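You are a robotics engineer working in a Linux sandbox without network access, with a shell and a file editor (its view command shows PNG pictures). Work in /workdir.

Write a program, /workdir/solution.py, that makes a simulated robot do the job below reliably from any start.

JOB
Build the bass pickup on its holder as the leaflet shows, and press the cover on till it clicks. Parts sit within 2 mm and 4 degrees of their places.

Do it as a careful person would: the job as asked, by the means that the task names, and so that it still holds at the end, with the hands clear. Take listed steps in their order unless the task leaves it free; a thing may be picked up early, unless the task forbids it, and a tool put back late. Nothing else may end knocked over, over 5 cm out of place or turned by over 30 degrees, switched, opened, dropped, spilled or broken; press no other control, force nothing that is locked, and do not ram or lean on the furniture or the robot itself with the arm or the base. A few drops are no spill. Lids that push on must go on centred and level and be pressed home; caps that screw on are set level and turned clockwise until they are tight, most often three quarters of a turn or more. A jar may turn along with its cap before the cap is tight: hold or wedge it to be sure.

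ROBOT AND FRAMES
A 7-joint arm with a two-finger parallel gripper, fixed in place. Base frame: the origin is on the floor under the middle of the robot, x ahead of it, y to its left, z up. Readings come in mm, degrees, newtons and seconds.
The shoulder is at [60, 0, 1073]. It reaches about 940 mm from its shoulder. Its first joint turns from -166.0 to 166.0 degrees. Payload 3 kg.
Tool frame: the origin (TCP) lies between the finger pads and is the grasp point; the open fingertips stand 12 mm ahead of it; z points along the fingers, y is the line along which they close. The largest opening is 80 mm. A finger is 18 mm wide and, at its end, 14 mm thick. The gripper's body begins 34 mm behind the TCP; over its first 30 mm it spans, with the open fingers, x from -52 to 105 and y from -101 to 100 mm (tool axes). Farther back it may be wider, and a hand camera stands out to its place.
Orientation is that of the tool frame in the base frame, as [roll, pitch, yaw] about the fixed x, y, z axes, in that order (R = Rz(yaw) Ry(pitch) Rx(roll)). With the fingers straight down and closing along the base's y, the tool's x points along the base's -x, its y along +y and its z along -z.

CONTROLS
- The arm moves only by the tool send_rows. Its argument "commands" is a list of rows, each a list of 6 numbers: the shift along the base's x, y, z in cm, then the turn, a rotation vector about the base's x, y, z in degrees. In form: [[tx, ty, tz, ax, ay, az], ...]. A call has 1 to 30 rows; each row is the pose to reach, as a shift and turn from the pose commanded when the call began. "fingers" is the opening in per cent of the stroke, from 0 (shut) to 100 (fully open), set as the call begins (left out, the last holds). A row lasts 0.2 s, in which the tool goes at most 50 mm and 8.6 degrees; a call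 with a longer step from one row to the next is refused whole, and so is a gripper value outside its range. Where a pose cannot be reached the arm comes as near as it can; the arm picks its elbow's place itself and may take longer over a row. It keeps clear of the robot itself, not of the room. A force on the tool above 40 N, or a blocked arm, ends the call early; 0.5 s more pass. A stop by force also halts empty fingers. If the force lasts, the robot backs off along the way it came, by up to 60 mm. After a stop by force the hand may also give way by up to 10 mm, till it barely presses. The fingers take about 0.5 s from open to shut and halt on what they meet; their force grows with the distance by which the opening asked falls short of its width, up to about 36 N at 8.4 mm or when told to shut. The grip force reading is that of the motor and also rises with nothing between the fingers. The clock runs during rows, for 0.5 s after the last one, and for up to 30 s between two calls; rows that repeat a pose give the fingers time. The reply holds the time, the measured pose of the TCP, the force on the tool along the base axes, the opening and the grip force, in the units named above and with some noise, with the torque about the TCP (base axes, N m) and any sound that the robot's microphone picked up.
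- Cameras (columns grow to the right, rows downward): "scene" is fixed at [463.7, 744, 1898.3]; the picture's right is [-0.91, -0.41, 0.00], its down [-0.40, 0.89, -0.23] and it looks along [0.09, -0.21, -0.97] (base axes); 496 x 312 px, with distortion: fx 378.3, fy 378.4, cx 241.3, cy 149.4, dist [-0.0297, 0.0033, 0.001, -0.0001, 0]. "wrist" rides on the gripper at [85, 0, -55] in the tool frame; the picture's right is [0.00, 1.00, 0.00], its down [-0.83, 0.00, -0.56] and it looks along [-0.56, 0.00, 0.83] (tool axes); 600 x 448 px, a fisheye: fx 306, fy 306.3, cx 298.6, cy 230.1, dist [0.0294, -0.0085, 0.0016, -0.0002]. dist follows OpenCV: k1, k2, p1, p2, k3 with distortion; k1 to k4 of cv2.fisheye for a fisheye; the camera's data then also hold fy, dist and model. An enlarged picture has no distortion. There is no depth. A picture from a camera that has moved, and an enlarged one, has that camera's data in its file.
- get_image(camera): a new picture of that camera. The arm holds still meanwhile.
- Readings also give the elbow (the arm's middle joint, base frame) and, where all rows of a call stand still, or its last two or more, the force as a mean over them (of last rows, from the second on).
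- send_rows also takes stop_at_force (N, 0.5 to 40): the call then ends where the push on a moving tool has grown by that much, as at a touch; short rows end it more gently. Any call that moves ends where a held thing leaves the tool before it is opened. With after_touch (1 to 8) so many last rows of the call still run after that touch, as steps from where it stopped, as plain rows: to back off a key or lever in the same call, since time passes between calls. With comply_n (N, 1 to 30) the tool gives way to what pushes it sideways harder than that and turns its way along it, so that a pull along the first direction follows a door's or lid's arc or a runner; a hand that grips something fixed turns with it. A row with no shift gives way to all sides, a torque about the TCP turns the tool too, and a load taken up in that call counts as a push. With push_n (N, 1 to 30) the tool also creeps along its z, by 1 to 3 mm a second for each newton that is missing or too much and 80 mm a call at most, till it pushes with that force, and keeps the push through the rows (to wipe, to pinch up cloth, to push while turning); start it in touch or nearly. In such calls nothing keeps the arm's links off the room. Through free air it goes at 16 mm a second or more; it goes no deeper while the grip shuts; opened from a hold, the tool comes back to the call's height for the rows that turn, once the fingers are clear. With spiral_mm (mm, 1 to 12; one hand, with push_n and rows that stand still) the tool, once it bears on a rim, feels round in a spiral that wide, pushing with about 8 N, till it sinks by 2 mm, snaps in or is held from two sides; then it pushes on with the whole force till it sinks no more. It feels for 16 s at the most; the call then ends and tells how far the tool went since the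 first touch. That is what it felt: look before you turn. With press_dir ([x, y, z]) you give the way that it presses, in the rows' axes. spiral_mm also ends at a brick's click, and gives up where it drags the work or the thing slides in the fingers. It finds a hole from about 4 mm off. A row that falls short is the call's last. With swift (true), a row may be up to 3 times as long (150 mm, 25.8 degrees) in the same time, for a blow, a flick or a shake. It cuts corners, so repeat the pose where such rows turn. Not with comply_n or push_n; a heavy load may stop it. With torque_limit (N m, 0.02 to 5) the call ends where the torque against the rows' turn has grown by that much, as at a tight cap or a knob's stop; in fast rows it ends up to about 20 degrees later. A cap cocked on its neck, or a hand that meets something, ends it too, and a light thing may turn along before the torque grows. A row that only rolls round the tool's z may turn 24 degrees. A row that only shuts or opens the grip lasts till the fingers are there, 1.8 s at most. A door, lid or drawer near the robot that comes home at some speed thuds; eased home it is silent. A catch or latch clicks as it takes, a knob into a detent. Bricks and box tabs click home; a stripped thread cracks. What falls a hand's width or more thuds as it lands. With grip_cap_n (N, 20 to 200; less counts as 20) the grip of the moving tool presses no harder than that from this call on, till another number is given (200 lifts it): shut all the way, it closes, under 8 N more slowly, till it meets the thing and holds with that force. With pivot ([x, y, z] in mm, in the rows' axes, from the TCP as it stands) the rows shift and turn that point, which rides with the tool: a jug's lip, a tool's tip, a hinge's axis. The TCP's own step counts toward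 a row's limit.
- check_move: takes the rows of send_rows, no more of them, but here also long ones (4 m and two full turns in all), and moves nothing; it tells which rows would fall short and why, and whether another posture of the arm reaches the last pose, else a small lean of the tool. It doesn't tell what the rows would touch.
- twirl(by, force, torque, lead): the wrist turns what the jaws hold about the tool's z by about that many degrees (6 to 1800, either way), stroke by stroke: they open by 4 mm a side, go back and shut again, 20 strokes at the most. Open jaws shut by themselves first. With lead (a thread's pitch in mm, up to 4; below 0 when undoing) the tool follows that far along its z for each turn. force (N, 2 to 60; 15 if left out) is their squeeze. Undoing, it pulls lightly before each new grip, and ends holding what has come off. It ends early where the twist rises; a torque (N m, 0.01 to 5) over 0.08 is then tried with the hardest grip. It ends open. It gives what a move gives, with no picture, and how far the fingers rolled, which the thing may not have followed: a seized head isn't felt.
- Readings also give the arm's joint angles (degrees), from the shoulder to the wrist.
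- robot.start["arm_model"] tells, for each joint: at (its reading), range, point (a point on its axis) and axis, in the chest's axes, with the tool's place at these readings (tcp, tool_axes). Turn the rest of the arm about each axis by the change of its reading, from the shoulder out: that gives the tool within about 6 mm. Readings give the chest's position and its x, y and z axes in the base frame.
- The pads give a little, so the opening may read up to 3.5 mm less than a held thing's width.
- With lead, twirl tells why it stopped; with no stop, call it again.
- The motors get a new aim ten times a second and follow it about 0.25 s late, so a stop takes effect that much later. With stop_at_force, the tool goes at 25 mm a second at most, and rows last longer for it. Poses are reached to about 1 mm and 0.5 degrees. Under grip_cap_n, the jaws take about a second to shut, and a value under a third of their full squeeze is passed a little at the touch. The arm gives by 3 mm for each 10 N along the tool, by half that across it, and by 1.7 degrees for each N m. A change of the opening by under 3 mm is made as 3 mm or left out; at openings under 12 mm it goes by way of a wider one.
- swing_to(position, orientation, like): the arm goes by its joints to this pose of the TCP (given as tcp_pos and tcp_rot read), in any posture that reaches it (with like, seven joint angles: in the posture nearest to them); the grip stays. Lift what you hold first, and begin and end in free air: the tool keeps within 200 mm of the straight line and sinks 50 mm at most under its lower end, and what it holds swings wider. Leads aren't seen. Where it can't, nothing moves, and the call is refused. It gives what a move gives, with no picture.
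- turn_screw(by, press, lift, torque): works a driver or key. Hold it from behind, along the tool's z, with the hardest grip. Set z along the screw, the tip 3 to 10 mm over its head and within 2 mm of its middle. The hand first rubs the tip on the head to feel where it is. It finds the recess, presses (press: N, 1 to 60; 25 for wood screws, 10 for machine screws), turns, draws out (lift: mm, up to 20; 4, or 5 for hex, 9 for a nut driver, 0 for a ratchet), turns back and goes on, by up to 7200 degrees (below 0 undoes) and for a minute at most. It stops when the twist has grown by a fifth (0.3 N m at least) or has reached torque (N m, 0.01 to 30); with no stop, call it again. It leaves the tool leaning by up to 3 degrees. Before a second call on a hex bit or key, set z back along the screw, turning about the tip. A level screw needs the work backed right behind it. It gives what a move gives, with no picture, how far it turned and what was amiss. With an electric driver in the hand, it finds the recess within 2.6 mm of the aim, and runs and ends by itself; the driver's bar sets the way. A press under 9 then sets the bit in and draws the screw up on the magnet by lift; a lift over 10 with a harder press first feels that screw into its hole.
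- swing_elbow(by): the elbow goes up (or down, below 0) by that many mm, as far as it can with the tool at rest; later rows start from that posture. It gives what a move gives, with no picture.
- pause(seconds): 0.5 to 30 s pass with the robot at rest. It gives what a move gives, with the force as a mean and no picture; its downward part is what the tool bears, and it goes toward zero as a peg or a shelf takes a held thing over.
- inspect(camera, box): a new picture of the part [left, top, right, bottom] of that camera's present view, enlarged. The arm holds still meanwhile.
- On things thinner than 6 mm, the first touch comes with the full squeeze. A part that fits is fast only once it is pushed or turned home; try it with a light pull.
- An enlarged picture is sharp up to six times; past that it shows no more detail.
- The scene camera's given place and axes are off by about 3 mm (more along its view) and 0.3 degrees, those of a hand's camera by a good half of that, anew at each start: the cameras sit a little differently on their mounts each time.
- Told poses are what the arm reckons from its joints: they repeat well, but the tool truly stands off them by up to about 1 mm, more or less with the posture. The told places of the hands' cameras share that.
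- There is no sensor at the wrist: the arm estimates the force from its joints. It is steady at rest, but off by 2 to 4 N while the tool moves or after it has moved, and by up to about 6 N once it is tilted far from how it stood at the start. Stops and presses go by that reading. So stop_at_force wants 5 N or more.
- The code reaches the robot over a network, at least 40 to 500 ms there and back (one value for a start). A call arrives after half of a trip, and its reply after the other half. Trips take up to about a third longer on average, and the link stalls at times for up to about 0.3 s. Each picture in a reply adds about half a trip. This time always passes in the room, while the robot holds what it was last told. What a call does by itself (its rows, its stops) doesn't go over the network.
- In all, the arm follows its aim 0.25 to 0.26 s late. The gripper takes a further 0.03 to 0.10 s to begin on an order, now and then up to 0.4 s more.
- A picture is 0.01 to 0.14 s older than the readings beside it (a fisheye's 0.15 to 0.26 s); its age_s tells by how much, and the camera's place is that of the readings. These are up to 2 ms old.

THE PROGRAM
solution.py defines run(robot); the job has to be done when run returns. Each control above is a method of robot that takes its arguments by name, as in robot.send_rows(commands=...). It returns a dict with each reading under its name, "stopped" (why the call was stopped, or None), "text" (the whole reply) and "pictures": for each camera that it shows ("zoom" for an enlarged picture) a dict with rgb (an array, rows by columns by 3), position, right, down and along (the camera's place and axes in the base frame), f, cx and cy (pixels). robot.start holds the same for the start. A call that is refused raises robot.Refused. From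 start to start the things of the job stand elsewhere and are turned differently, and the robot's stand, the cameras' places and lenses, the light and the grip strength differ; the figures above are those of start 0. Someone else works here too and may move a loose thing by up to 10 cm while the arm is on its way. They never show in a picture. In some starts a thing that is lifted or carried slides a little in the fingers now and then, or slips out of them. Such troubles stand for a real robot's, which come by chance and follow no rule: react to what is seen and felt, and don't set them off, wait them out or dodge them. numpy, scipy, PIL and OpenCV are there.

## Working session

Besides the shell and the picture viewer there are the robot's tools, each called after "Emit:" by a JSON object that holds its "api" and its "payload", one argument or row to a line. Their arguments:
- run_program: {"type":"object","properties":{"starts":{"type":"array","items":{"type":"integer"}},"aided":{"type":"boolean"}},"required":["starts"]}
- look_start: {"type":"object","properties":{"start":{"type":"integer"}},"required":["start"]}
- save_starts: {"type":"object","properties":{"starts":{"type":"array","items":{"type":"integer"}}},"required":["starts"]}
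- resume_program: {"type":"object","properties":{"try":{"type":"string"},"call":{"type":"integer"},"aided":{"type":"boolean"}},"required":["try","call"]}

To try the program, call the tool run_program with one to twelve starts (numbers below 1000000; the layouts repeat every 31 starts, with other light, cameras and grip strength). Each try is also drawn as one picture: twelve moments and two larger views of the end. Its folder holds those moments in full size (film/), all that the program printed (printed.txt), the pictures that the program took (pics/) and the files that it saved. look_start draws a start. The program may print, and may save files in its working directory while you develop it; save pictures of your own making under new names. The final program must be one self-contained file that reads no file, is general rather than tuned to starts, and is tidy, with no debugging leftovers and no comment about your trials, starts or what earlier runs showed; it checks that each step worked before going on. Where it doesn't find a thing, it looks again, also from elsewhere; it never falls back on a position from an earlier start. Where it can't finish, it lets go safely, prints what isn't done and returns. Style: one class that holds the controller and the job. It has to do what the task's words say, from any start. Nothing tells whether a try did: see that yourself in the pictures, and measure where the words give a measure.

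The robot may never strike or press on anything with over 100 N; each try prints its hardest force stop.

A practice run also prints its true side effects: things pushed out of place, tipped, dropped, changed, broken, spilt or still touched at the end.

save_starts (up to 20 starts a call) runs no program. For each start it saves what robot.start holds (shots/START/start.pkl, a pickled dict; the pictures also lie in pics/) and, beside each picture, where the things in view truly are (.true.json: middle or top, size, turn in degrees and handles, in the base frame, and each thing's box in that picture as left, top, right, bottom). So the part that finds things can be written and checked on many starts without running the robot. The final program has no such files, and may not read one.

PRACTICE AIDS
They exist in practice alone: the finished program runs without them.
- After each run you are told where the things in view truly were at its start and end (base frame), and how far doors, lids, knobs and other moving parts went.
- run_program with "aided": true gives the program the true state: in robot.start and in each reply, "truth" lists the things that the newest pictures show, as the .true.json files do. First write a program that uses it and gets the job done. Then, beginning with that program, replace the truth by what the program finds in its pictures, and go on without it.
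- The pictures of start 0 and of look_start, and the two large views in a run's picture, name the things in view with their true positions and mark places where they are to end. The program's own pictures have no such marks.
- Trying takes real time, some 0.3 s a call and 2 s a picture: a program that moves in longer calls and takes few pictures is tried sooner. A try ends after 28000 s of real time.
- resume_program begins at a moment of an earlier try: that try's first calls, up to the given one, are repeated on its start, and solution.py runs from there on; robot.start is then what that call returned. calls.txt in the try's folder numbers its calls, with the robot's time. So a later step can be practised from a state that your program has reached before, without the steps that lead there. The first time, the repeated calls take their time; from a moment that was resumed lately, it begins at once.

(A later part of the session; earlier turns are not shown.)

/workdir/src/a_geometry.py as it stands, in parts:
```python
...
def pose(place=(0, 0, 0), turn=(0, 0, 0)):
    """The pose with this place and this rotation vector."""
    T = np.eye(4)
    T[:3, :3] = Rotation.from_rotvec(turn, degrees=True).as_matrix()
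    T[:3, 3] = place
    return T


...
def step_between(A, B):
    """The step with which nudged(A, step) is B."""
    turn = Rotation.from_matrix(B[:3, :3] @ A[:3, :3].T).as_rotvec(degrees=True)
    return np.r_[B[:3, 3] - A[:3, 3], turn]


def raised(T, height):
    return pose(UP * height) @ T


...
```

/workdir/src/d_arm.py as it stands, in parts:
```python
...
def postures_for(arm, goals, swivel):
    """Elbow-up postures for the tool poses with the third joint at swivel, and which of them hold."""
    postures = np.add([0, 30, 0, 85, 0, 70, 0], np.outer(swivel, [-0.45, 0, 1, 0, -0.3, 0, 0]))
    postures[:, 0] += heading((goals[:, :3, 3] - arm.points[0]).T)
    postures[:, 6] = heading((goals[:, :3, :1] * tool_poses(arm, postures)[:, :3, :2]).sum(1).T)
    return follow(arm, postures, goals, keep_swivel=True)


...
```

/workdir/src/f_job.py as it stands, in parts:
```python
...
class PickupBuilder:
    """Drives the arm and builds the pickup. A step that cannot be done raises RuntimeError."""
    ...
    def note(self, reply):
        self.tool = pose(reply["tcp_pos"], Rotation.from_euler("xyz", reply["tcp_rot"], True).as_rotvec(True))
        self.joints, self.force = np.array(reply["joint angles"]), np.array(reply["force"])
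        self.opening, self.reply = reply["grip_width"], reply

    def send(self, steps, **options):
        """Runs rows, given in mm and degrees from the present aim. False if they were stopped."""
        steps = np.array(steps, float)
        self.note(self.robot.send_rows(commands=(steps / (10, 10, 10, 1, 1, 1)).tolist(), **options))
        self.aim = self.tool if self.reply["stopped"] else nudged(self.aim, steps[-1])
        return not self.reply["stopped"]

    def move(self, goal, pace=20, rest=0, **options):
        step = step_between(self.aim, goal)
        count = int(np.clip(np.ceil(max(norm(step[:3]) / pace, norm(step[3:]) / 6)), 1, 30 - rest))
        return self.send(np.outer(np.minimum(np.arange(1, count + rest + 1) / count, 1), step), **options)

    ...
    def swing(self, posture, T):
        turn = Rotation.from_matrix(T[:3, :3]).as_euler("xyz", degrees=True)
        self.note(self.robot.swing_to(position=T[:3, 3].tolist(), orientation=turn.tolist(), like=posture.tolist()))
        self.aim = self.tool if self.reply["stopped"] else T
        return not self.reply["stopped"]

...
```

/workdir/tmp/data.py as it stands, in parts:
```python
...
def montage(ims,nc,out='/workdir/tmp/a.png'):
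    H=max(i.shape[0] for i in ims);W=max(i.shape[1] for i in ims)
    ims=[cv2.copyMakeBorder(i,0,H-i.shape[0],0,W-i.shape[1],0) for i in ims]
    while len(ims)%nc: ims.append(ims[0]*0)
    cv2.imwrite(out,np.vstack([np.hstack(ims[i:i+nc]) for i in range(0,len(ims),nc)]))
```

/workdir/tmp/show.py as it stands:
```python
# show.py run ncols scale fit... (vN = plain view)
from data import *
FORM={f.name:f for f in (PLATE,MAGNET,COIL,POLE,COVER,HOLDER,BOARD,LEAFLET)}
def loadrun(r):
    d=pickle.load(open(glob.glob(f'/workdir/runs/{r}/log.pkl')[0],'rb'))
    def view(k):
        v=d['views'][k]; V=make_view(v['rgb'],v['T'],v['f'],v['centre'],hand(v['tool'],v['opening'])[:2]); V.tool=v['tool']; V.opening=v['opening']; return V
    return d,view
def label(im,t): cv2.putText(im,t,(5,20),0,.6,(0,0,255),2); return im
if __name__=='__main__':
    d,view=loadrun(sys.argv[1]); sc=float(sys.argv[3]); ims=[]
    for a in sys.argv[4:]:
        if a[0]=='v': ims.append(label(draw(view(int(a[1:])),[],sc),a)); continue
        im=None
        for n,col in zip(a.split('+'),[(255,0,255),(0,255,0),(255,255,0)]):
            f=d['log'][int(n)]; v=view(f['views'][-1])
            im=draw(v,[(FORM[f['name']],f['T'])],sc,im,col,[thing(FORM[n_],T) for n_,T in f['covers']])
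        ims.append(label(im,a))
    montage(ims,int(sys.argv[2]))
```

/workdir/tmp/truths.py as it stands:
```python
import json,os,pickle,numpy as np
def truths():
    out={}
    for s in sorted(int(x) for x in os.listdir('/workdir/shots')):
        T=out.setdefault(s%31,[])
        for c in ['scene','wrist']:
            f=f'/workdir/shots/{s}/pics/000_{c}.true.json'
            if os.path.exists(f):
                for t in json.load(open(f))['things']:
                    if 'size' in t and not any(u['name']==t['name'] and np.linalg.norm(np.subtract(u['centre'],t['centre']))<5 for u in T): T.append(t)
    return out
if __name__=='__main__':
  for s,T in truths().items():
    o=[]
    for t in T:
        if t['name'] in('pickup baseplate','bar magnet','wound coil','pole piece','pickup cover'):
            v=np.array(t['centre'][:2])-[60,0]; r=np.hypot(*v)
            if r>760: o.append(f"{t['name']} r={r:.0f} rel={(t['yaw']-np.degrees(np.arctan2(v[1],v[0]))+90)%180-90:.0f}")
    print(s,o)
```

View /workdir/tmp/a.png

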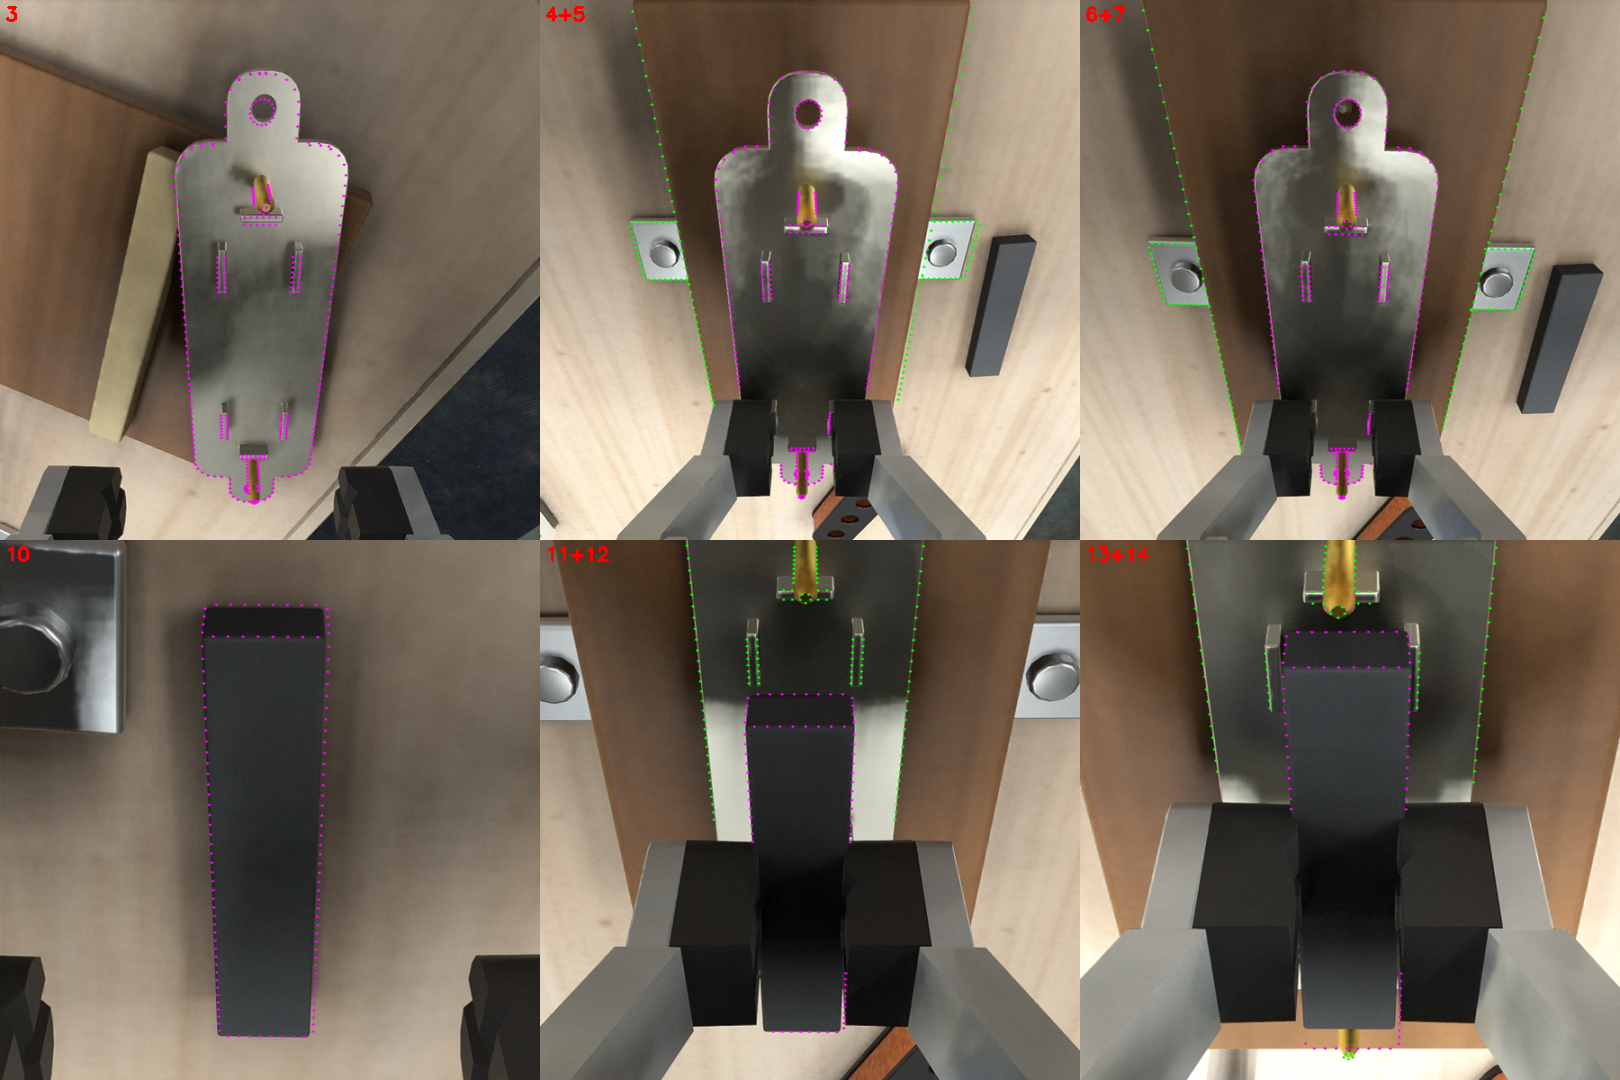

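```bash
cd /workdir/tmp; python show.py 015_start3 3 0.9 31+32 38+39 57+58 28 33 v41; python - <<'E'
from show import *
np.set_printoptions(precision=2,suppress=True)
d,view=loadrun('015_start3'); C=np.array([inv(v['tool'])@v['T'] for v in d['views'][2:]])
print(C[:,:3,3].mean(0),C[:,:3,3].std(0),np.std([step_between(C[0],c)[3:] for c in C],0))
for k in (7,9,10,14,15,21,22,26,27): print(k,C[k-2,:3,3],d['views'][k]['f'])
import json
for f in sorted(glob.glob('/workdir/runs/015_start3/pics/*.json'))[8:12]: print(f[-20:],open(f).read())
E
```

```text
[ 85.74   0.32 -54.9 ] [0.36 0.38 0.21] [0.05 0.04 0.03]
7 [ 86.09   0.04 -54.96] 709.4
9 [ 85.48  -0.25 -54.76] 514.6
10 [ 86.05  -0.19 -54.6 ] 523.4
14 [ 85.87   0.   -55.2 ] 983.9
15 [ 85.81  -0.11 -54.76] 1124.8
21 [ 85.77   0.18 -54.86] 747.3
22 [ 85.52   0.48 -55.06] 787.2
26 [ 87.18  -0.23 -54.91] 1781.1
27 [ 86.93   0.01 -54.78] 1732.9
3/pics/015_zoom.json {"position": [494.9, 461.5, 1350.1], "right": [0.9674, 0.2531, 0.0024], "down": [0.2448, -0.938, 0.2456], "along": [0.0645, -0.2371, -0.9694], "f": 622.3, "cx": -1.0, "cy": 441.3, "age_s": 0.223}
3/pics/019_zoom.json {"position": [217.0, 514.7, 1041.8], "right": [-0.4031, 0.9152, -0.0028], "down": [0.7586, 0.3358, 0.5585], "along": [0.512, 0.223, -0.8296], "f": 709.4, "cx": 295.9, "cy": 252.4, "age_s": 0.251}
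3/pics/023_zoom.json {"position": [212.6, 530.8, 1040.3], "right": [-0.4067, 0.8895, -0.2082], "down": [0.7456, 0.4549, 0.4871], "along": [0.5279, 0.0428, -0.8482], "f": 710.2, "cx": 225.4, "cy": 232.7, "age_s": 0.232}
3/pics/026_zoom.json {"position": [252.6, 548.5, 1037.1], "right": [-0.4073, 0.8886, -0.2113], "down": [0.744, 0.457, 0.4875], "along": [0.5297, 0.0414, -0.8472], "f": 514.6, "cx": 227.2, "cy": 419.0, "age_s": 0.236}
```

View /workdir/tmp/a.png

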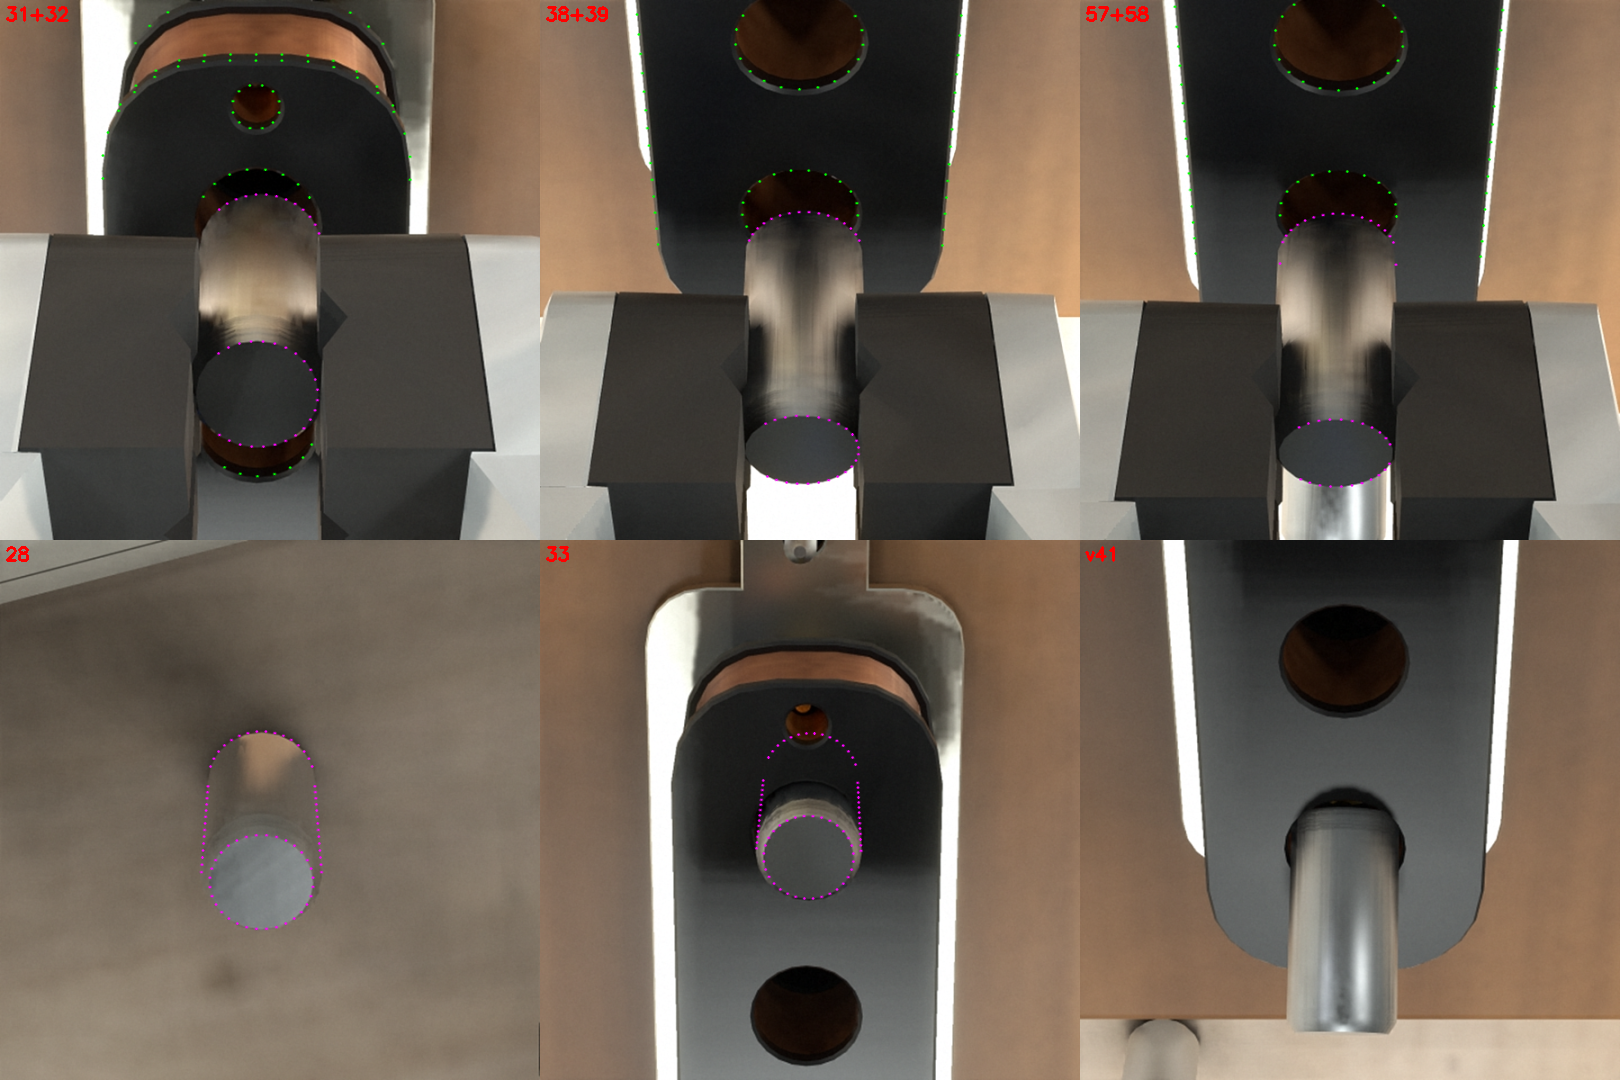

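```bash
cd /workdir/tmp; python - <<'E'
from show import *
np.set_printoptions(precision=2,suppress=True)
for r in ('015_start3','015_start21'):
    d,view=loadrun(r); C=np.array([inv(v['tool'])@v['T'] for v in d['views'][2:]]); M=pose(np.median(C[:,:3,3],0),Rotation.from_matrix(C[:,:3,:3]).mean().as_rotvec(degrees=True))
    print(r,[ (M@inv(d['views'][f['views'][0]]['T'])@f['T'])[[0,1,2],3].round(1).tolist() for f in d['log'] if f['name']=='pole piece' and len(f['starts'])==12][::2])
E
cd /workdir; cat > solution.py <<'E'
import sys; sys.path.insert(0,'/workdir/tmp')
from data import *
def run(robot):
    np.set_printoptions(precision=1,suppress=True,linewidth=220); out=open('out.txt','w')
    B=PickupBuilder(robot); B.move(raised(B.aim,110),pace=40)
    def go(G,sw):
        q,ok=postures_for(B.arm,np.array([G]),[sw]); B.swing(q[0],G)
    def err(): return step_between(B.aim,B.tool)[:3]
    def watch(name,n=5):
        o=[err()]
        for k in range(n): B.note(robot.pause(seconds=.5)); o.append(err())
        print(name,*o,file=out,flush=True)
    go(pose((465,461,1310),UP*180)@DOWN,0); G=pose((465,461,1000),UP*180)@DOWN; go(G,0); watch('swing')
    for k in range(2):
        B.move(raised(B.aim,-30)); watch('down30')
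        B.move(raised(B.aim,30),rest=4); watch('up30 rest4')
    rng=np.random.default_rng(0)
    for name,rows in (('plain',lambda d:[d]),('slow',lambda d:[d*k/6 for k in range(1,7)]),('rest',lambda d:[d]*6),
        ('dither',lambda d:[d+a*np.array([1,1,1,0,0,0.]) for a in (2,-1.6,1.2,-.9,.6,-.4,.2,0,0)]),
        ('slowdown',lambda d:[d+np.array([0,0,z,0,0,0.]) for z in (5,5,4,3,2,1,0)])):
        o=[]
        for k in range(6):
            d=np.r_[rng.uniform(-1.2,1.2,2),0,0,0,0]; B.send(rows(d)); e=err(); B.note(robot.pause(seconds=1)); o.append(f'{d[:2]}>{e[:2]}>{err()[:2]}')
        print(name,*o,file=out,flush=True)
E
```

```text
015_start3 [[-9.7, -0.4, 24.4], [0.1, -0.4, 22.1], [0.1, -0.6, 21.6], [0.3, -0.6, 21.5], [0.2, -0.7, 21.5], [-1.2, -0.5, 24.0], [-1.8, -0.6, 24.4], [-2.5, -0.7, 24.8], [-2.4, -0.7, 24.8], [-1.8, -0.5, 23.6]]
015_start21 [[0.4, 1.2, 23.4], [-4.7, 1.6, 24.3], [-3.3, 0.3, 24.3]]
```

Emit:
{"api": "run_program", "payload": {
  "starts": [3]
}}

```text
start 3: the program ran to its end; ended at 145 s after 92 calls; force stops 0; side effects: none; picture: runs/016_start3/film.png
truly, at the start (base frame, mm): pickup baseplate middle [311.0, 563.0, 919.0], turned 24.0 degrees; bar magnet middle [492.0, 537.0, 903.0], turned -176.0 degrees; wound coil middle [622.0, 491.0, 907.0], turned -22.0 degrees; pole piece middle [616.0, 403.0, 909.0], turned -10.0 degrees; pole piece middle [558.0, 438.0, 909.0], turned -63.0 degrees; pole piece middle [413.0, 328.0, 909.0], turned 110.0 degrees; pole piece middle [472.0, 343.0, 909.0], turned 115.0 degrees; pickup cover middle [723.0, 366.0, 912.0], turned 172.0 degrees; leaflet middle [455.0, 208.0, 1033.0], turned 180.0 degrees; pickup parts board middle [326.0, 468.0, 908.0], turned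 -174.0 degrees
truly, at the end (base frame, mm): pickup baseplate middle [311.0, 563.0, 919.0], turned 24.0 degrees; bar magnet middle [492.0, 537.0, 903.0], turned -176.0 degrees; wound coil middle [622.0, 491.0, 907.0], turned -22.0 degrees; pole piece middle [616.0, 403.0, 909.0], turned -10.0 degrees; pole piece middle [558.0, 438.0, 909.0], turned -63.0 degrees; pole piece middle [413.0, 328.0, 909.0], turned 110.0 degrees; pole piece middle [472.0, 343.0, 909.0], turned 115.0 degrees; pickup cover middle [723.0, 366.0, 912.0], turned 172.0 degrees; pickup parts board middle [326.0, 468.0, 908.0], turned -174.0 degrees; leaflet middle [455.0, 208.0, 1033.0], turned 180.0 degrees; blue bar clamp handle middle [459.0, 609.0, 747.0], turned to -0.0 degrees (shut 0.0, open 360.0); blue bar clamp pad middle [554.0, 609.0, 747.0], slid to -0.0 (shut 0.0, open 25.0); blue bar clamp jaw middle [515.0, 609.0, 734.0], slid to 0.0 (shut 0.0, open 420.0); fret spacing card middle [849.0, 451.0, 902.0], turned 118.0 degrees; blue bar clamp middle [640.0, 609.0, 734.0], turned 180.0 degrees; outer handscrew handle middle [845.0, 273.0, 926.0], turned to -0.0 degrees (shut 0.0, open 360.0)
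truly, parts that move: blue bar clamp handle turns from 0 (shut) to 360 (open) degrees: -0 at the start, -0 to -0 on the way, -0 at the end; blue bar clamp pad slides from 0 (shut) to 25 (open) mm: -0 at the start, -0 to -0 on the way, -0 at the end; blue bar clamp jaw slides from 0 (shut) to 420 (open) mm: 0 at the start, 0 to 0 on the way, 0 at the end; grey bar clamp handle turns from 0 (shut) to 360 (open) degrees: 0 at the start, 0 to 0 on the way, 0 at the end; outer handscrew handle turns from 0 (shut) to 360 (open) degrees: -0 at the start, -0 to -0 on the way, -0 at the end
```

```bash
cd /workdir; cat runs/016_start3/out.txt | sed -e 's/  */ /g'
```

```text
swing [ 0.4 -0.2 0.2] [ 0.3 -0.2 0. ] [ 0.3 -0.2 0.1] [ 0.3 -0.2 0. ] [ 0.3 -0.1 0.1] [ 0.3 -0.2 0. ]
down30 [ 0.4 0.4 -0.6] [ 0.3 0.4 -0.2] [ 0.3 0.4 -0.3] [ 0.3 0.4 -0.3] [ 0.3 0.4 -0.3] [ 0.3 0.4 -0.3]
up30 rest4 [ 0.2 0.7 -0.3] [ 0.2 0.6 -0.3] [ 0.2 0.6 -0.3] [ 0.2 0.6 -0.3] [ 0.2 0.6 -0.3] [ 0.2 0.6 -0.3]
down30 [ 0.3 -0.5 0.2] [ 0.1 -0.1 0.4] [ 0.1 -0.1 0.4] [ 0.1 -0.1 0.4] [ 0.1 -0.1 0.4] [ 0.1 -0.1 0.4]
up30 rest4 [-0.1 -0.1 0.1] [-0.2 -0.1 0.1] [-0.2 -0.2 0.1] [-0.2 -0.1 0.1] [-0.1 -0.1 0.1] [-0.2 -0.1 0.1]
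plain [ 0.3 -0.6]>[-0.5 0.5]>[-0.5 0.5] [-1.1 -1.2]>[0.5 0. ]>[-0.5 0. ] [0.8 1. ]>[-0.2 0. ]>[-0.2 0. ] [0.3 0.6]>[-0.4 -0.5]>[-0.4 -0.5] [0.1 1. ]>[-0.2 -0.1]>[-0.1 -0.2] [ 0.8 -1.2]>[ 0. -0.1]>[-0.1 0. ]
slow [ 0.9 -1.1]>[0. 0.1]>[0. 0.1] [ 0.6 -0.8]>[0.3 0.3]>[0.2 0.3] [0.9 0.1]>[0.4 0.2]>[0.3 0.2] [-0.5 -0.2]>[-0.3 -0.8]>[-0.2 -0.8] [-1.1 -0.9]>[0.1 0.5]>[0.2 0.5] [0.4 0.4]>[ 0.8 -0.1]>[ 0.7 -0.1]
rest [ 0.3 -0.3]>[0.4 0.1]>[0.4 0.1] [1.2 1.2]>[ 0.2 -0. ]>[ 0.1 -0. ] [0.4 0.4]>[-0.4 -0.4]>[-0.3 -0.4] [ 0.5 -0.3]>[ 0.3 -0.2]>[ 0.3 -0.2] [-0.9 0.5]>[0.3 0.4]>[0.3 0.4] [ 0.1 -0.5]>[0.1 0. ]>[0.1 0. ]
dither [-0. 0.9]>[-0.1 -0.3]>[-0.1 -0.3] [ 1. -0.3]>[ 0.2 -0.2]>[ 0.2 -0.2] [ 0.2 -0.4]>[0.4 0.2]>[0.4 0.2] [ 0.2 -0.4]>[0.9 0. ]>[0.9 0. ] [-0.3 0.9]>[ 0.2 -0.2]>[ 0.1 -0.2] [-0.7 0.3]>[-0. -0.2]>[-0. -0.2]
slowdown [-1. 0.8]>[ 0.2 -0.2]>[ 0.2 -0.2] [ 0.7 -0.6]>[0.6 0.3]>[0.6 0.4] [ 0.9 -1.1]>[ 0.4 -0. ]>[0.4 0.1] [-0.4 -0.8]>[-0. -0.4]>[-0. -0.4] [-0.1 0.7]>[0.3 0.3]>[0.3 0.3] [-0.6 -1.1]>[ 0.7 -0.3]>[ 0.7 -0.3]
```

```bash
cd /workdir/tmp; python - <<'E'
from show import *
d,view=loadrun('015_start3')
a=cv2.resize(view(41).rgb[250:580,190:400,::-1],None,fx=2.6,fy=2.6,interpolation=cv2.INTER_CUBIC)
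b=cv2.resize(view(34).rgb[200:560,190:400,::-1],None,fx=2.4,fy=2.4,interpolation=cv2.INTER_CUBIC)
c=cv2.resize(view(27).rgb[180:470,190:400,::-1],None,fx=2.6,fy=2.6,interpolation=cv2.INTER_CUBIC)
g=lambda im:(255*(im/255.)**.6).astype('u1')
montage([g(a),g(b),g(c)],3)
E
```

```text
(no output)
```

View /workdir/tmp/a.png

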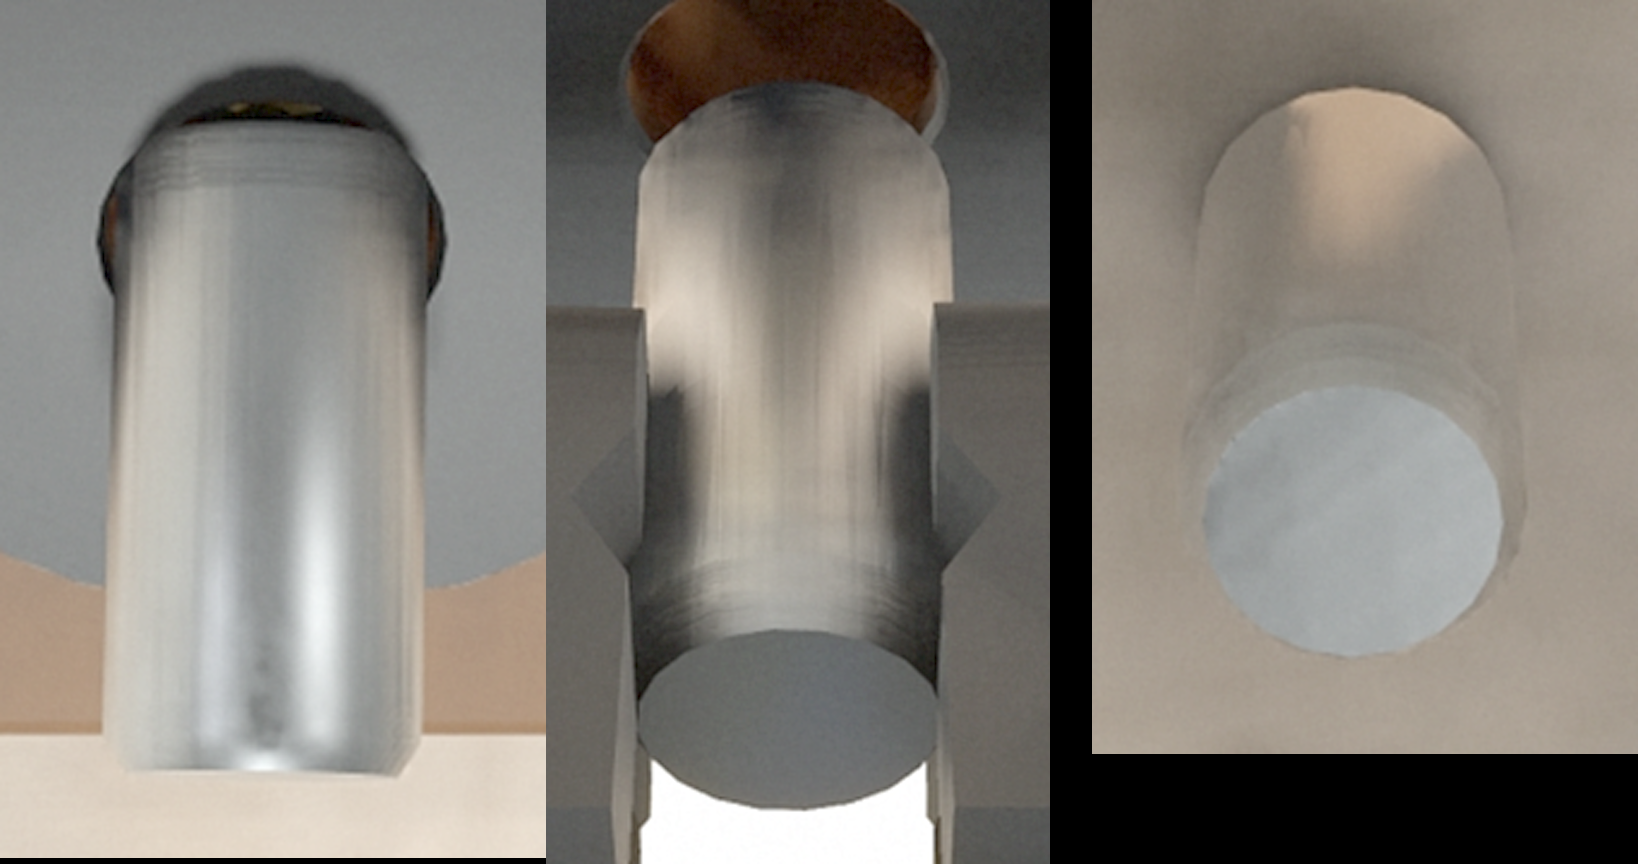

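```bash
cd /workdir; grep "'fingers': 0" runs/015_start*/printed.txt | awk '{print $NF}' | tr '\n' ' '; echo; grep -E 'fit#|left|seated|stopped|plan|swing' runs/015_start21/printed.txt | sed -n '14,62p' | cut -c1-150 | sed -e 's/  */ /g' -e 's/chest.*//'
```

```text
15.8 11.2 24.2 8.1 8.1 8.4 16.0 11.3 24.4 8.0 8.2 8.2 8.2 29.8 
38 fit#4 holder v[10] n1 0.66 [466.6 462.7 899.3 h0.0 t0.1] d [ 0.87 0.39 -0.75 0.05 0.08 0.09] 0.0s
39 fit#5 basepl v[11] n12 0.61 [466.8 462.3 933.3 h-179.9 t0.3] d [ 0.14 0.25 -0.14 0.08 -0. -0. ] 0.1s
39 fit#6 holder v[11] n1 0.77 [466.7 462.8 899.2 h0.0 t0.2] d [ 0.14 0.08 -0.04 0.03 0.05 0.01] 0.0s
left 0.9009199078445818 [-0.6 -0.2 2.3] 
48 fit#7 basepl v[12] n1 0.57 [466.0 463.1 921.6 h-180.0 t0.2] d [-0.72 0.41 0.35 0.05 -0.2 -0. ] 0.0s
seated [-0.72 0.41 0.35 0.05 -0.2 -0. ]
48 plan magnet ('[430.0 552.8 912.8 h-65.8 t180.0]', [0.0, 0.0, 12.8], 0.77, 22.5, [56.0, 26.0, 0.0, 98.0, -0.0, 56.0, -58.0])
53 swing True [430.0 552.8 967.8 h-65.8 t180.0] [ 56. 26. 0. 98. -0. 56. -58.] off [-2. 2.] room [99.] 
53 fit#8 magnet v[13] n36 0.66 [429.5 553.9 899.9 h114.2 t3.3] d [-0.5 1.11 -0.08 2.9 1.54 0.03] 0.1s
53 plan magnet ('[427.8 557.8 913.0 h-65.8 t176.7]', [-5.0, 0.0, 12.8], 0.72, 22.5, [56.0, 26.0, 0.0, 99.0, 4.0, 54.0, -60.0])
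55 fit#9 magnet v[13, 14] n1 0.49 [429.3 554.3 899.2 h-65.7 t3.7] d [-0.22 0.4 -0.74 0.21 0.42 0.07] 0.0s
64 swing True [461.0 463.1 960.9 h0.0 t179.8] [ 49. 18. 0. 112. 0. 50. -131.] off [-3. 3.] room [131.] 
65 fit#10 magnet v[15] n12 0.22 [465.1 463.4 945.8 h0.7 t2.0] d [-1.08 0.12 -2.4 -0.01 2.22 0.47] 0.0s
65 fit#11 basepl v[15] n1 0.68 [465.5 464.0 921.9 h179.9 t0.1] d [-0.5 0.83 0.3 -0.02 0.03 -0.09] 0.0s
66 fit#12 magnet v[16] n12 0.31 [466.7 464.0 932.1 h0.3 t0.7] d [ 1.04 0.08 -0.52 -0. 0.85 0.11] 0.0s
66 fit#13 basepl v[16] n1 0.59 [465.3 463.6 921.9 h179.9 t0.1] d [-0.2 -0.33 0.05 -0.04 -0.01 -0. ] 0.0s
68 send 5 [ 0. 0. -6.5 0. 0. 0. ] {'stop_at_force': 6} err [0. 0. 0. 0. 0. 0.] z 942.5 F [ 0.3 -1.1 0.8] w 11.2 stopped in row 3: the force
left 4.724293257745217 [ 0.3 -1.1 0.8] stopped in row 3: the force on the tool changed by as much as was asked; the commanded pose now lies on the ro
69 fit#14 magnet v[17] n12 0.46 [463.3 464.2 949.6 h1.2 t4.1] d [-1.73 0.39 1.46 -0.35 -4.17 1.37] 0.0s
69 fit#15 basepl v[17] n1 0.72 [465.3 463.8 921.9 h180.0 t0.0] d [-0.03 0.16 0.01 -0.03 0.06 0.02] 0.0s
71 fit#16 magnet v[18] n12 0.37 [465.2 463.9 932.5 h0.4 t0.1] d [ 0.05 0.23 -0.09 -0.23 0.14 0.23] 0.0s
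71 fit#17 basepl v[18] n1 0.70 [465.1 463.3 922.0 h179.9 t0.0] d [-0.23 -0.51 0.08 -0.04 0.01 -0.04] 0.0s
78 send 5 [ 0. 0. -6.5 0. 0. 0. ] {'stop_at_force': 6} err [0. 0. 0. 0. 0. 0.] z 941.0 F [-0.8 0. 0.8] w 11.2 stopped in row 5: the force
left 4.220464707106657 [-0.8 0. 0.8] stopped in row 5: the force on the tool changed by as much as was asked; the commanded pose now lies on the ro
79 fit#18 magnet v[19] n12 0.47 [465.6 463.1 948.1 h-0.6 t0.2] d [ 0.05 0.1 -0.26 0.03 -0.16 -0.58] 0.0s
79 fit#19 basepl v[19] n1 0.78 [464.9 463.8 921.8 h179.9 t0.1] d [-0.14 0.51 -0.19 0. 0.05 -0.02] 0.0s
80 fit#20 magnet v[20] n12 0.53 [464.5 463.6 932.5 h-0.6 t0.9] d [-0.47 0.24 -0.06 -0.04 0.38 -0.58] 0.0s
80 fit#21 basepl v[20] n1 0.76 [464.9 463.8 922.0 h179.9 t0.1] d [-0.02 -0.01 0.18 0. 0.05 0.02] 0.0s
88 send 5 [ 0. 0. -6.5 0. 0. 0. ] {'stop_at_force': 6} err [0. 0. 0. 0. 0. 0.] z 940.6 F [-0.5 -1. 0.9] w 11.2 stopped in row 5: the force
left 3.511436494799568 [-0.5 -1. 0.9] stopped in row 5: the force on the tool changed by as much as was asked; the commanded pose now lies on the ro
90 fit#22 magnet v[21] n12 0.64 [465.4 464.1 949.1 h-0.1 t0.5] d [ 1.09 0.16 0.45 0.01 -0.51 -0.37] 0.0s
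90 fit#23 basepl v[21] n1 0.78 [465.1 463.9 922.1 h179.9 t0.2] d [ 0.18 0.09 0.08 -0.02 0.05 0.01] 0.0s
91 fit#24 magnet v[22] n12 0.48 [467.7 464.5 932.3 h0.4 t2.7] d [ 3.6 0.38 0.42 -0.16 2.59 -0.05] 0.0s
91 fit#25 basepl v[22] n1 0.73 [465.1 463.9 922.2 h180.0 t0.2] d [-0.02 0. 0.08 -0.04 0.01 0.02] 0.0s
98 send 5 [ 0. 0. -6.5 0. 0. 0. ] {'stop_at_force': 6} err [0. 0. 0. 0. 0. 0.] z 941.9 F [0.3 0.1 0.8] w 11.2 stopped in row 3: the force on
left 5.843576213146093 [0.3 0.1 0.8] stopped in row 3: the force on the tool changed by as much as was asked; the commanded pose now lies on the row's
102 fit#26 magnet v[23] n1 0.60 [464.6 463.9 925.8 h-0.6 t0.7] d [-0.5 -0.02 1.59 0.25 0.48 -0.51] 0.0s
seated [-0.5 -0.02 1.59 0.25 0.48 -0.51]
102 plan coil ('[601.1 414.9 912.8 h-94.6 t179.9]', [0.0, 0.0, 12.8], 0.76, 35, [37.0, 29.0, 0.0, 93.0, 0.0, 58.0, -48.0])
106 swing True [601.1 414.9 967.8 h-94.6 t179.9] [ 37. 29. 0. 93. 0. 58. -48.] off [-0. 1.] room [89.] 
106 fit#27 coil v[24] n36 0.62 [600.9 417.0 899.9 h85.7 t0.2] d [-0.09 2.11 -0.09 -0.09 0.1 0.28] 0.2s
106 plan coil ('[601.0 417.0 912.7 h-94.3 t179.8]', [0.0, 0.0, 12.8], 0.51, 35, [38.0, 29.0, 0.0, 93.0, 0.0, 58.0, -48.0])
108 fit#28 coil v[24, 25] n1 0.37 [601.0 417.7 898.8 h-94.4 t1.1] d [ 0.05 0.67 -1.16 1.15 -0.08 -0.09] 0.0s
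117 swing True [465.1 463.9 971.5 h-0.0 t179.8] [ 49. 18. 0. 110. 0. 52. -131.] off [-3. 3.] room [135.] 
118 fit#29 coil v[26] n12 0.16 [464.8 463.7 958.3 h1.1 t1.5] d [-0.45 0.47 0.1 -1.15 0.27 1.37] 0.1s
118 fit#30 basepl v[26] n1 0.46 [465.1 464.0 922.1 h-179.9 t0.2] d [ 0.02 0.17 -0.05 -0.03 0.02 0.16] 0.0s
120 fit#31 coil v[27] n12 0.29 [465.8 465.3 943.4 h0.7 t1.6] d [ 0.42 0.9 0.33 -1.84 -0.18 0.61] 0.1s
120 fit#32 basepl v[27] n1 0.50 [464.9 463.7 921.9 h179.9 t0.2] d [-0.23 -0.3 -0.19 -0. 0.02 -0.17] 0.0s
125 send 7 [ 0. 0. -10.5 0. 0. 0. ] {'stop_at_force': 6} err [0. 0. 0. 0. 0. 0.] z 950.5 F [ 0.5 -0.7 0.9] w 24.2 stopped in row 5: th
```

```bash
cd /workdir/tmp; grep fixtures ../runs/015_start21/printed.txt; python show.py 015_start21 3 0.9 8 10+11 24+25 26 29+30 v2
```

```text
5 fixtures ['[465.0 463.2 900.1 h-0.1 t0.0]', '[329.2 480.4 900.0 h173.9 t0.0]', '[456.5 306.2 900.1 h179.6 t60.0]'] [0.26 0.35 3.77]
```

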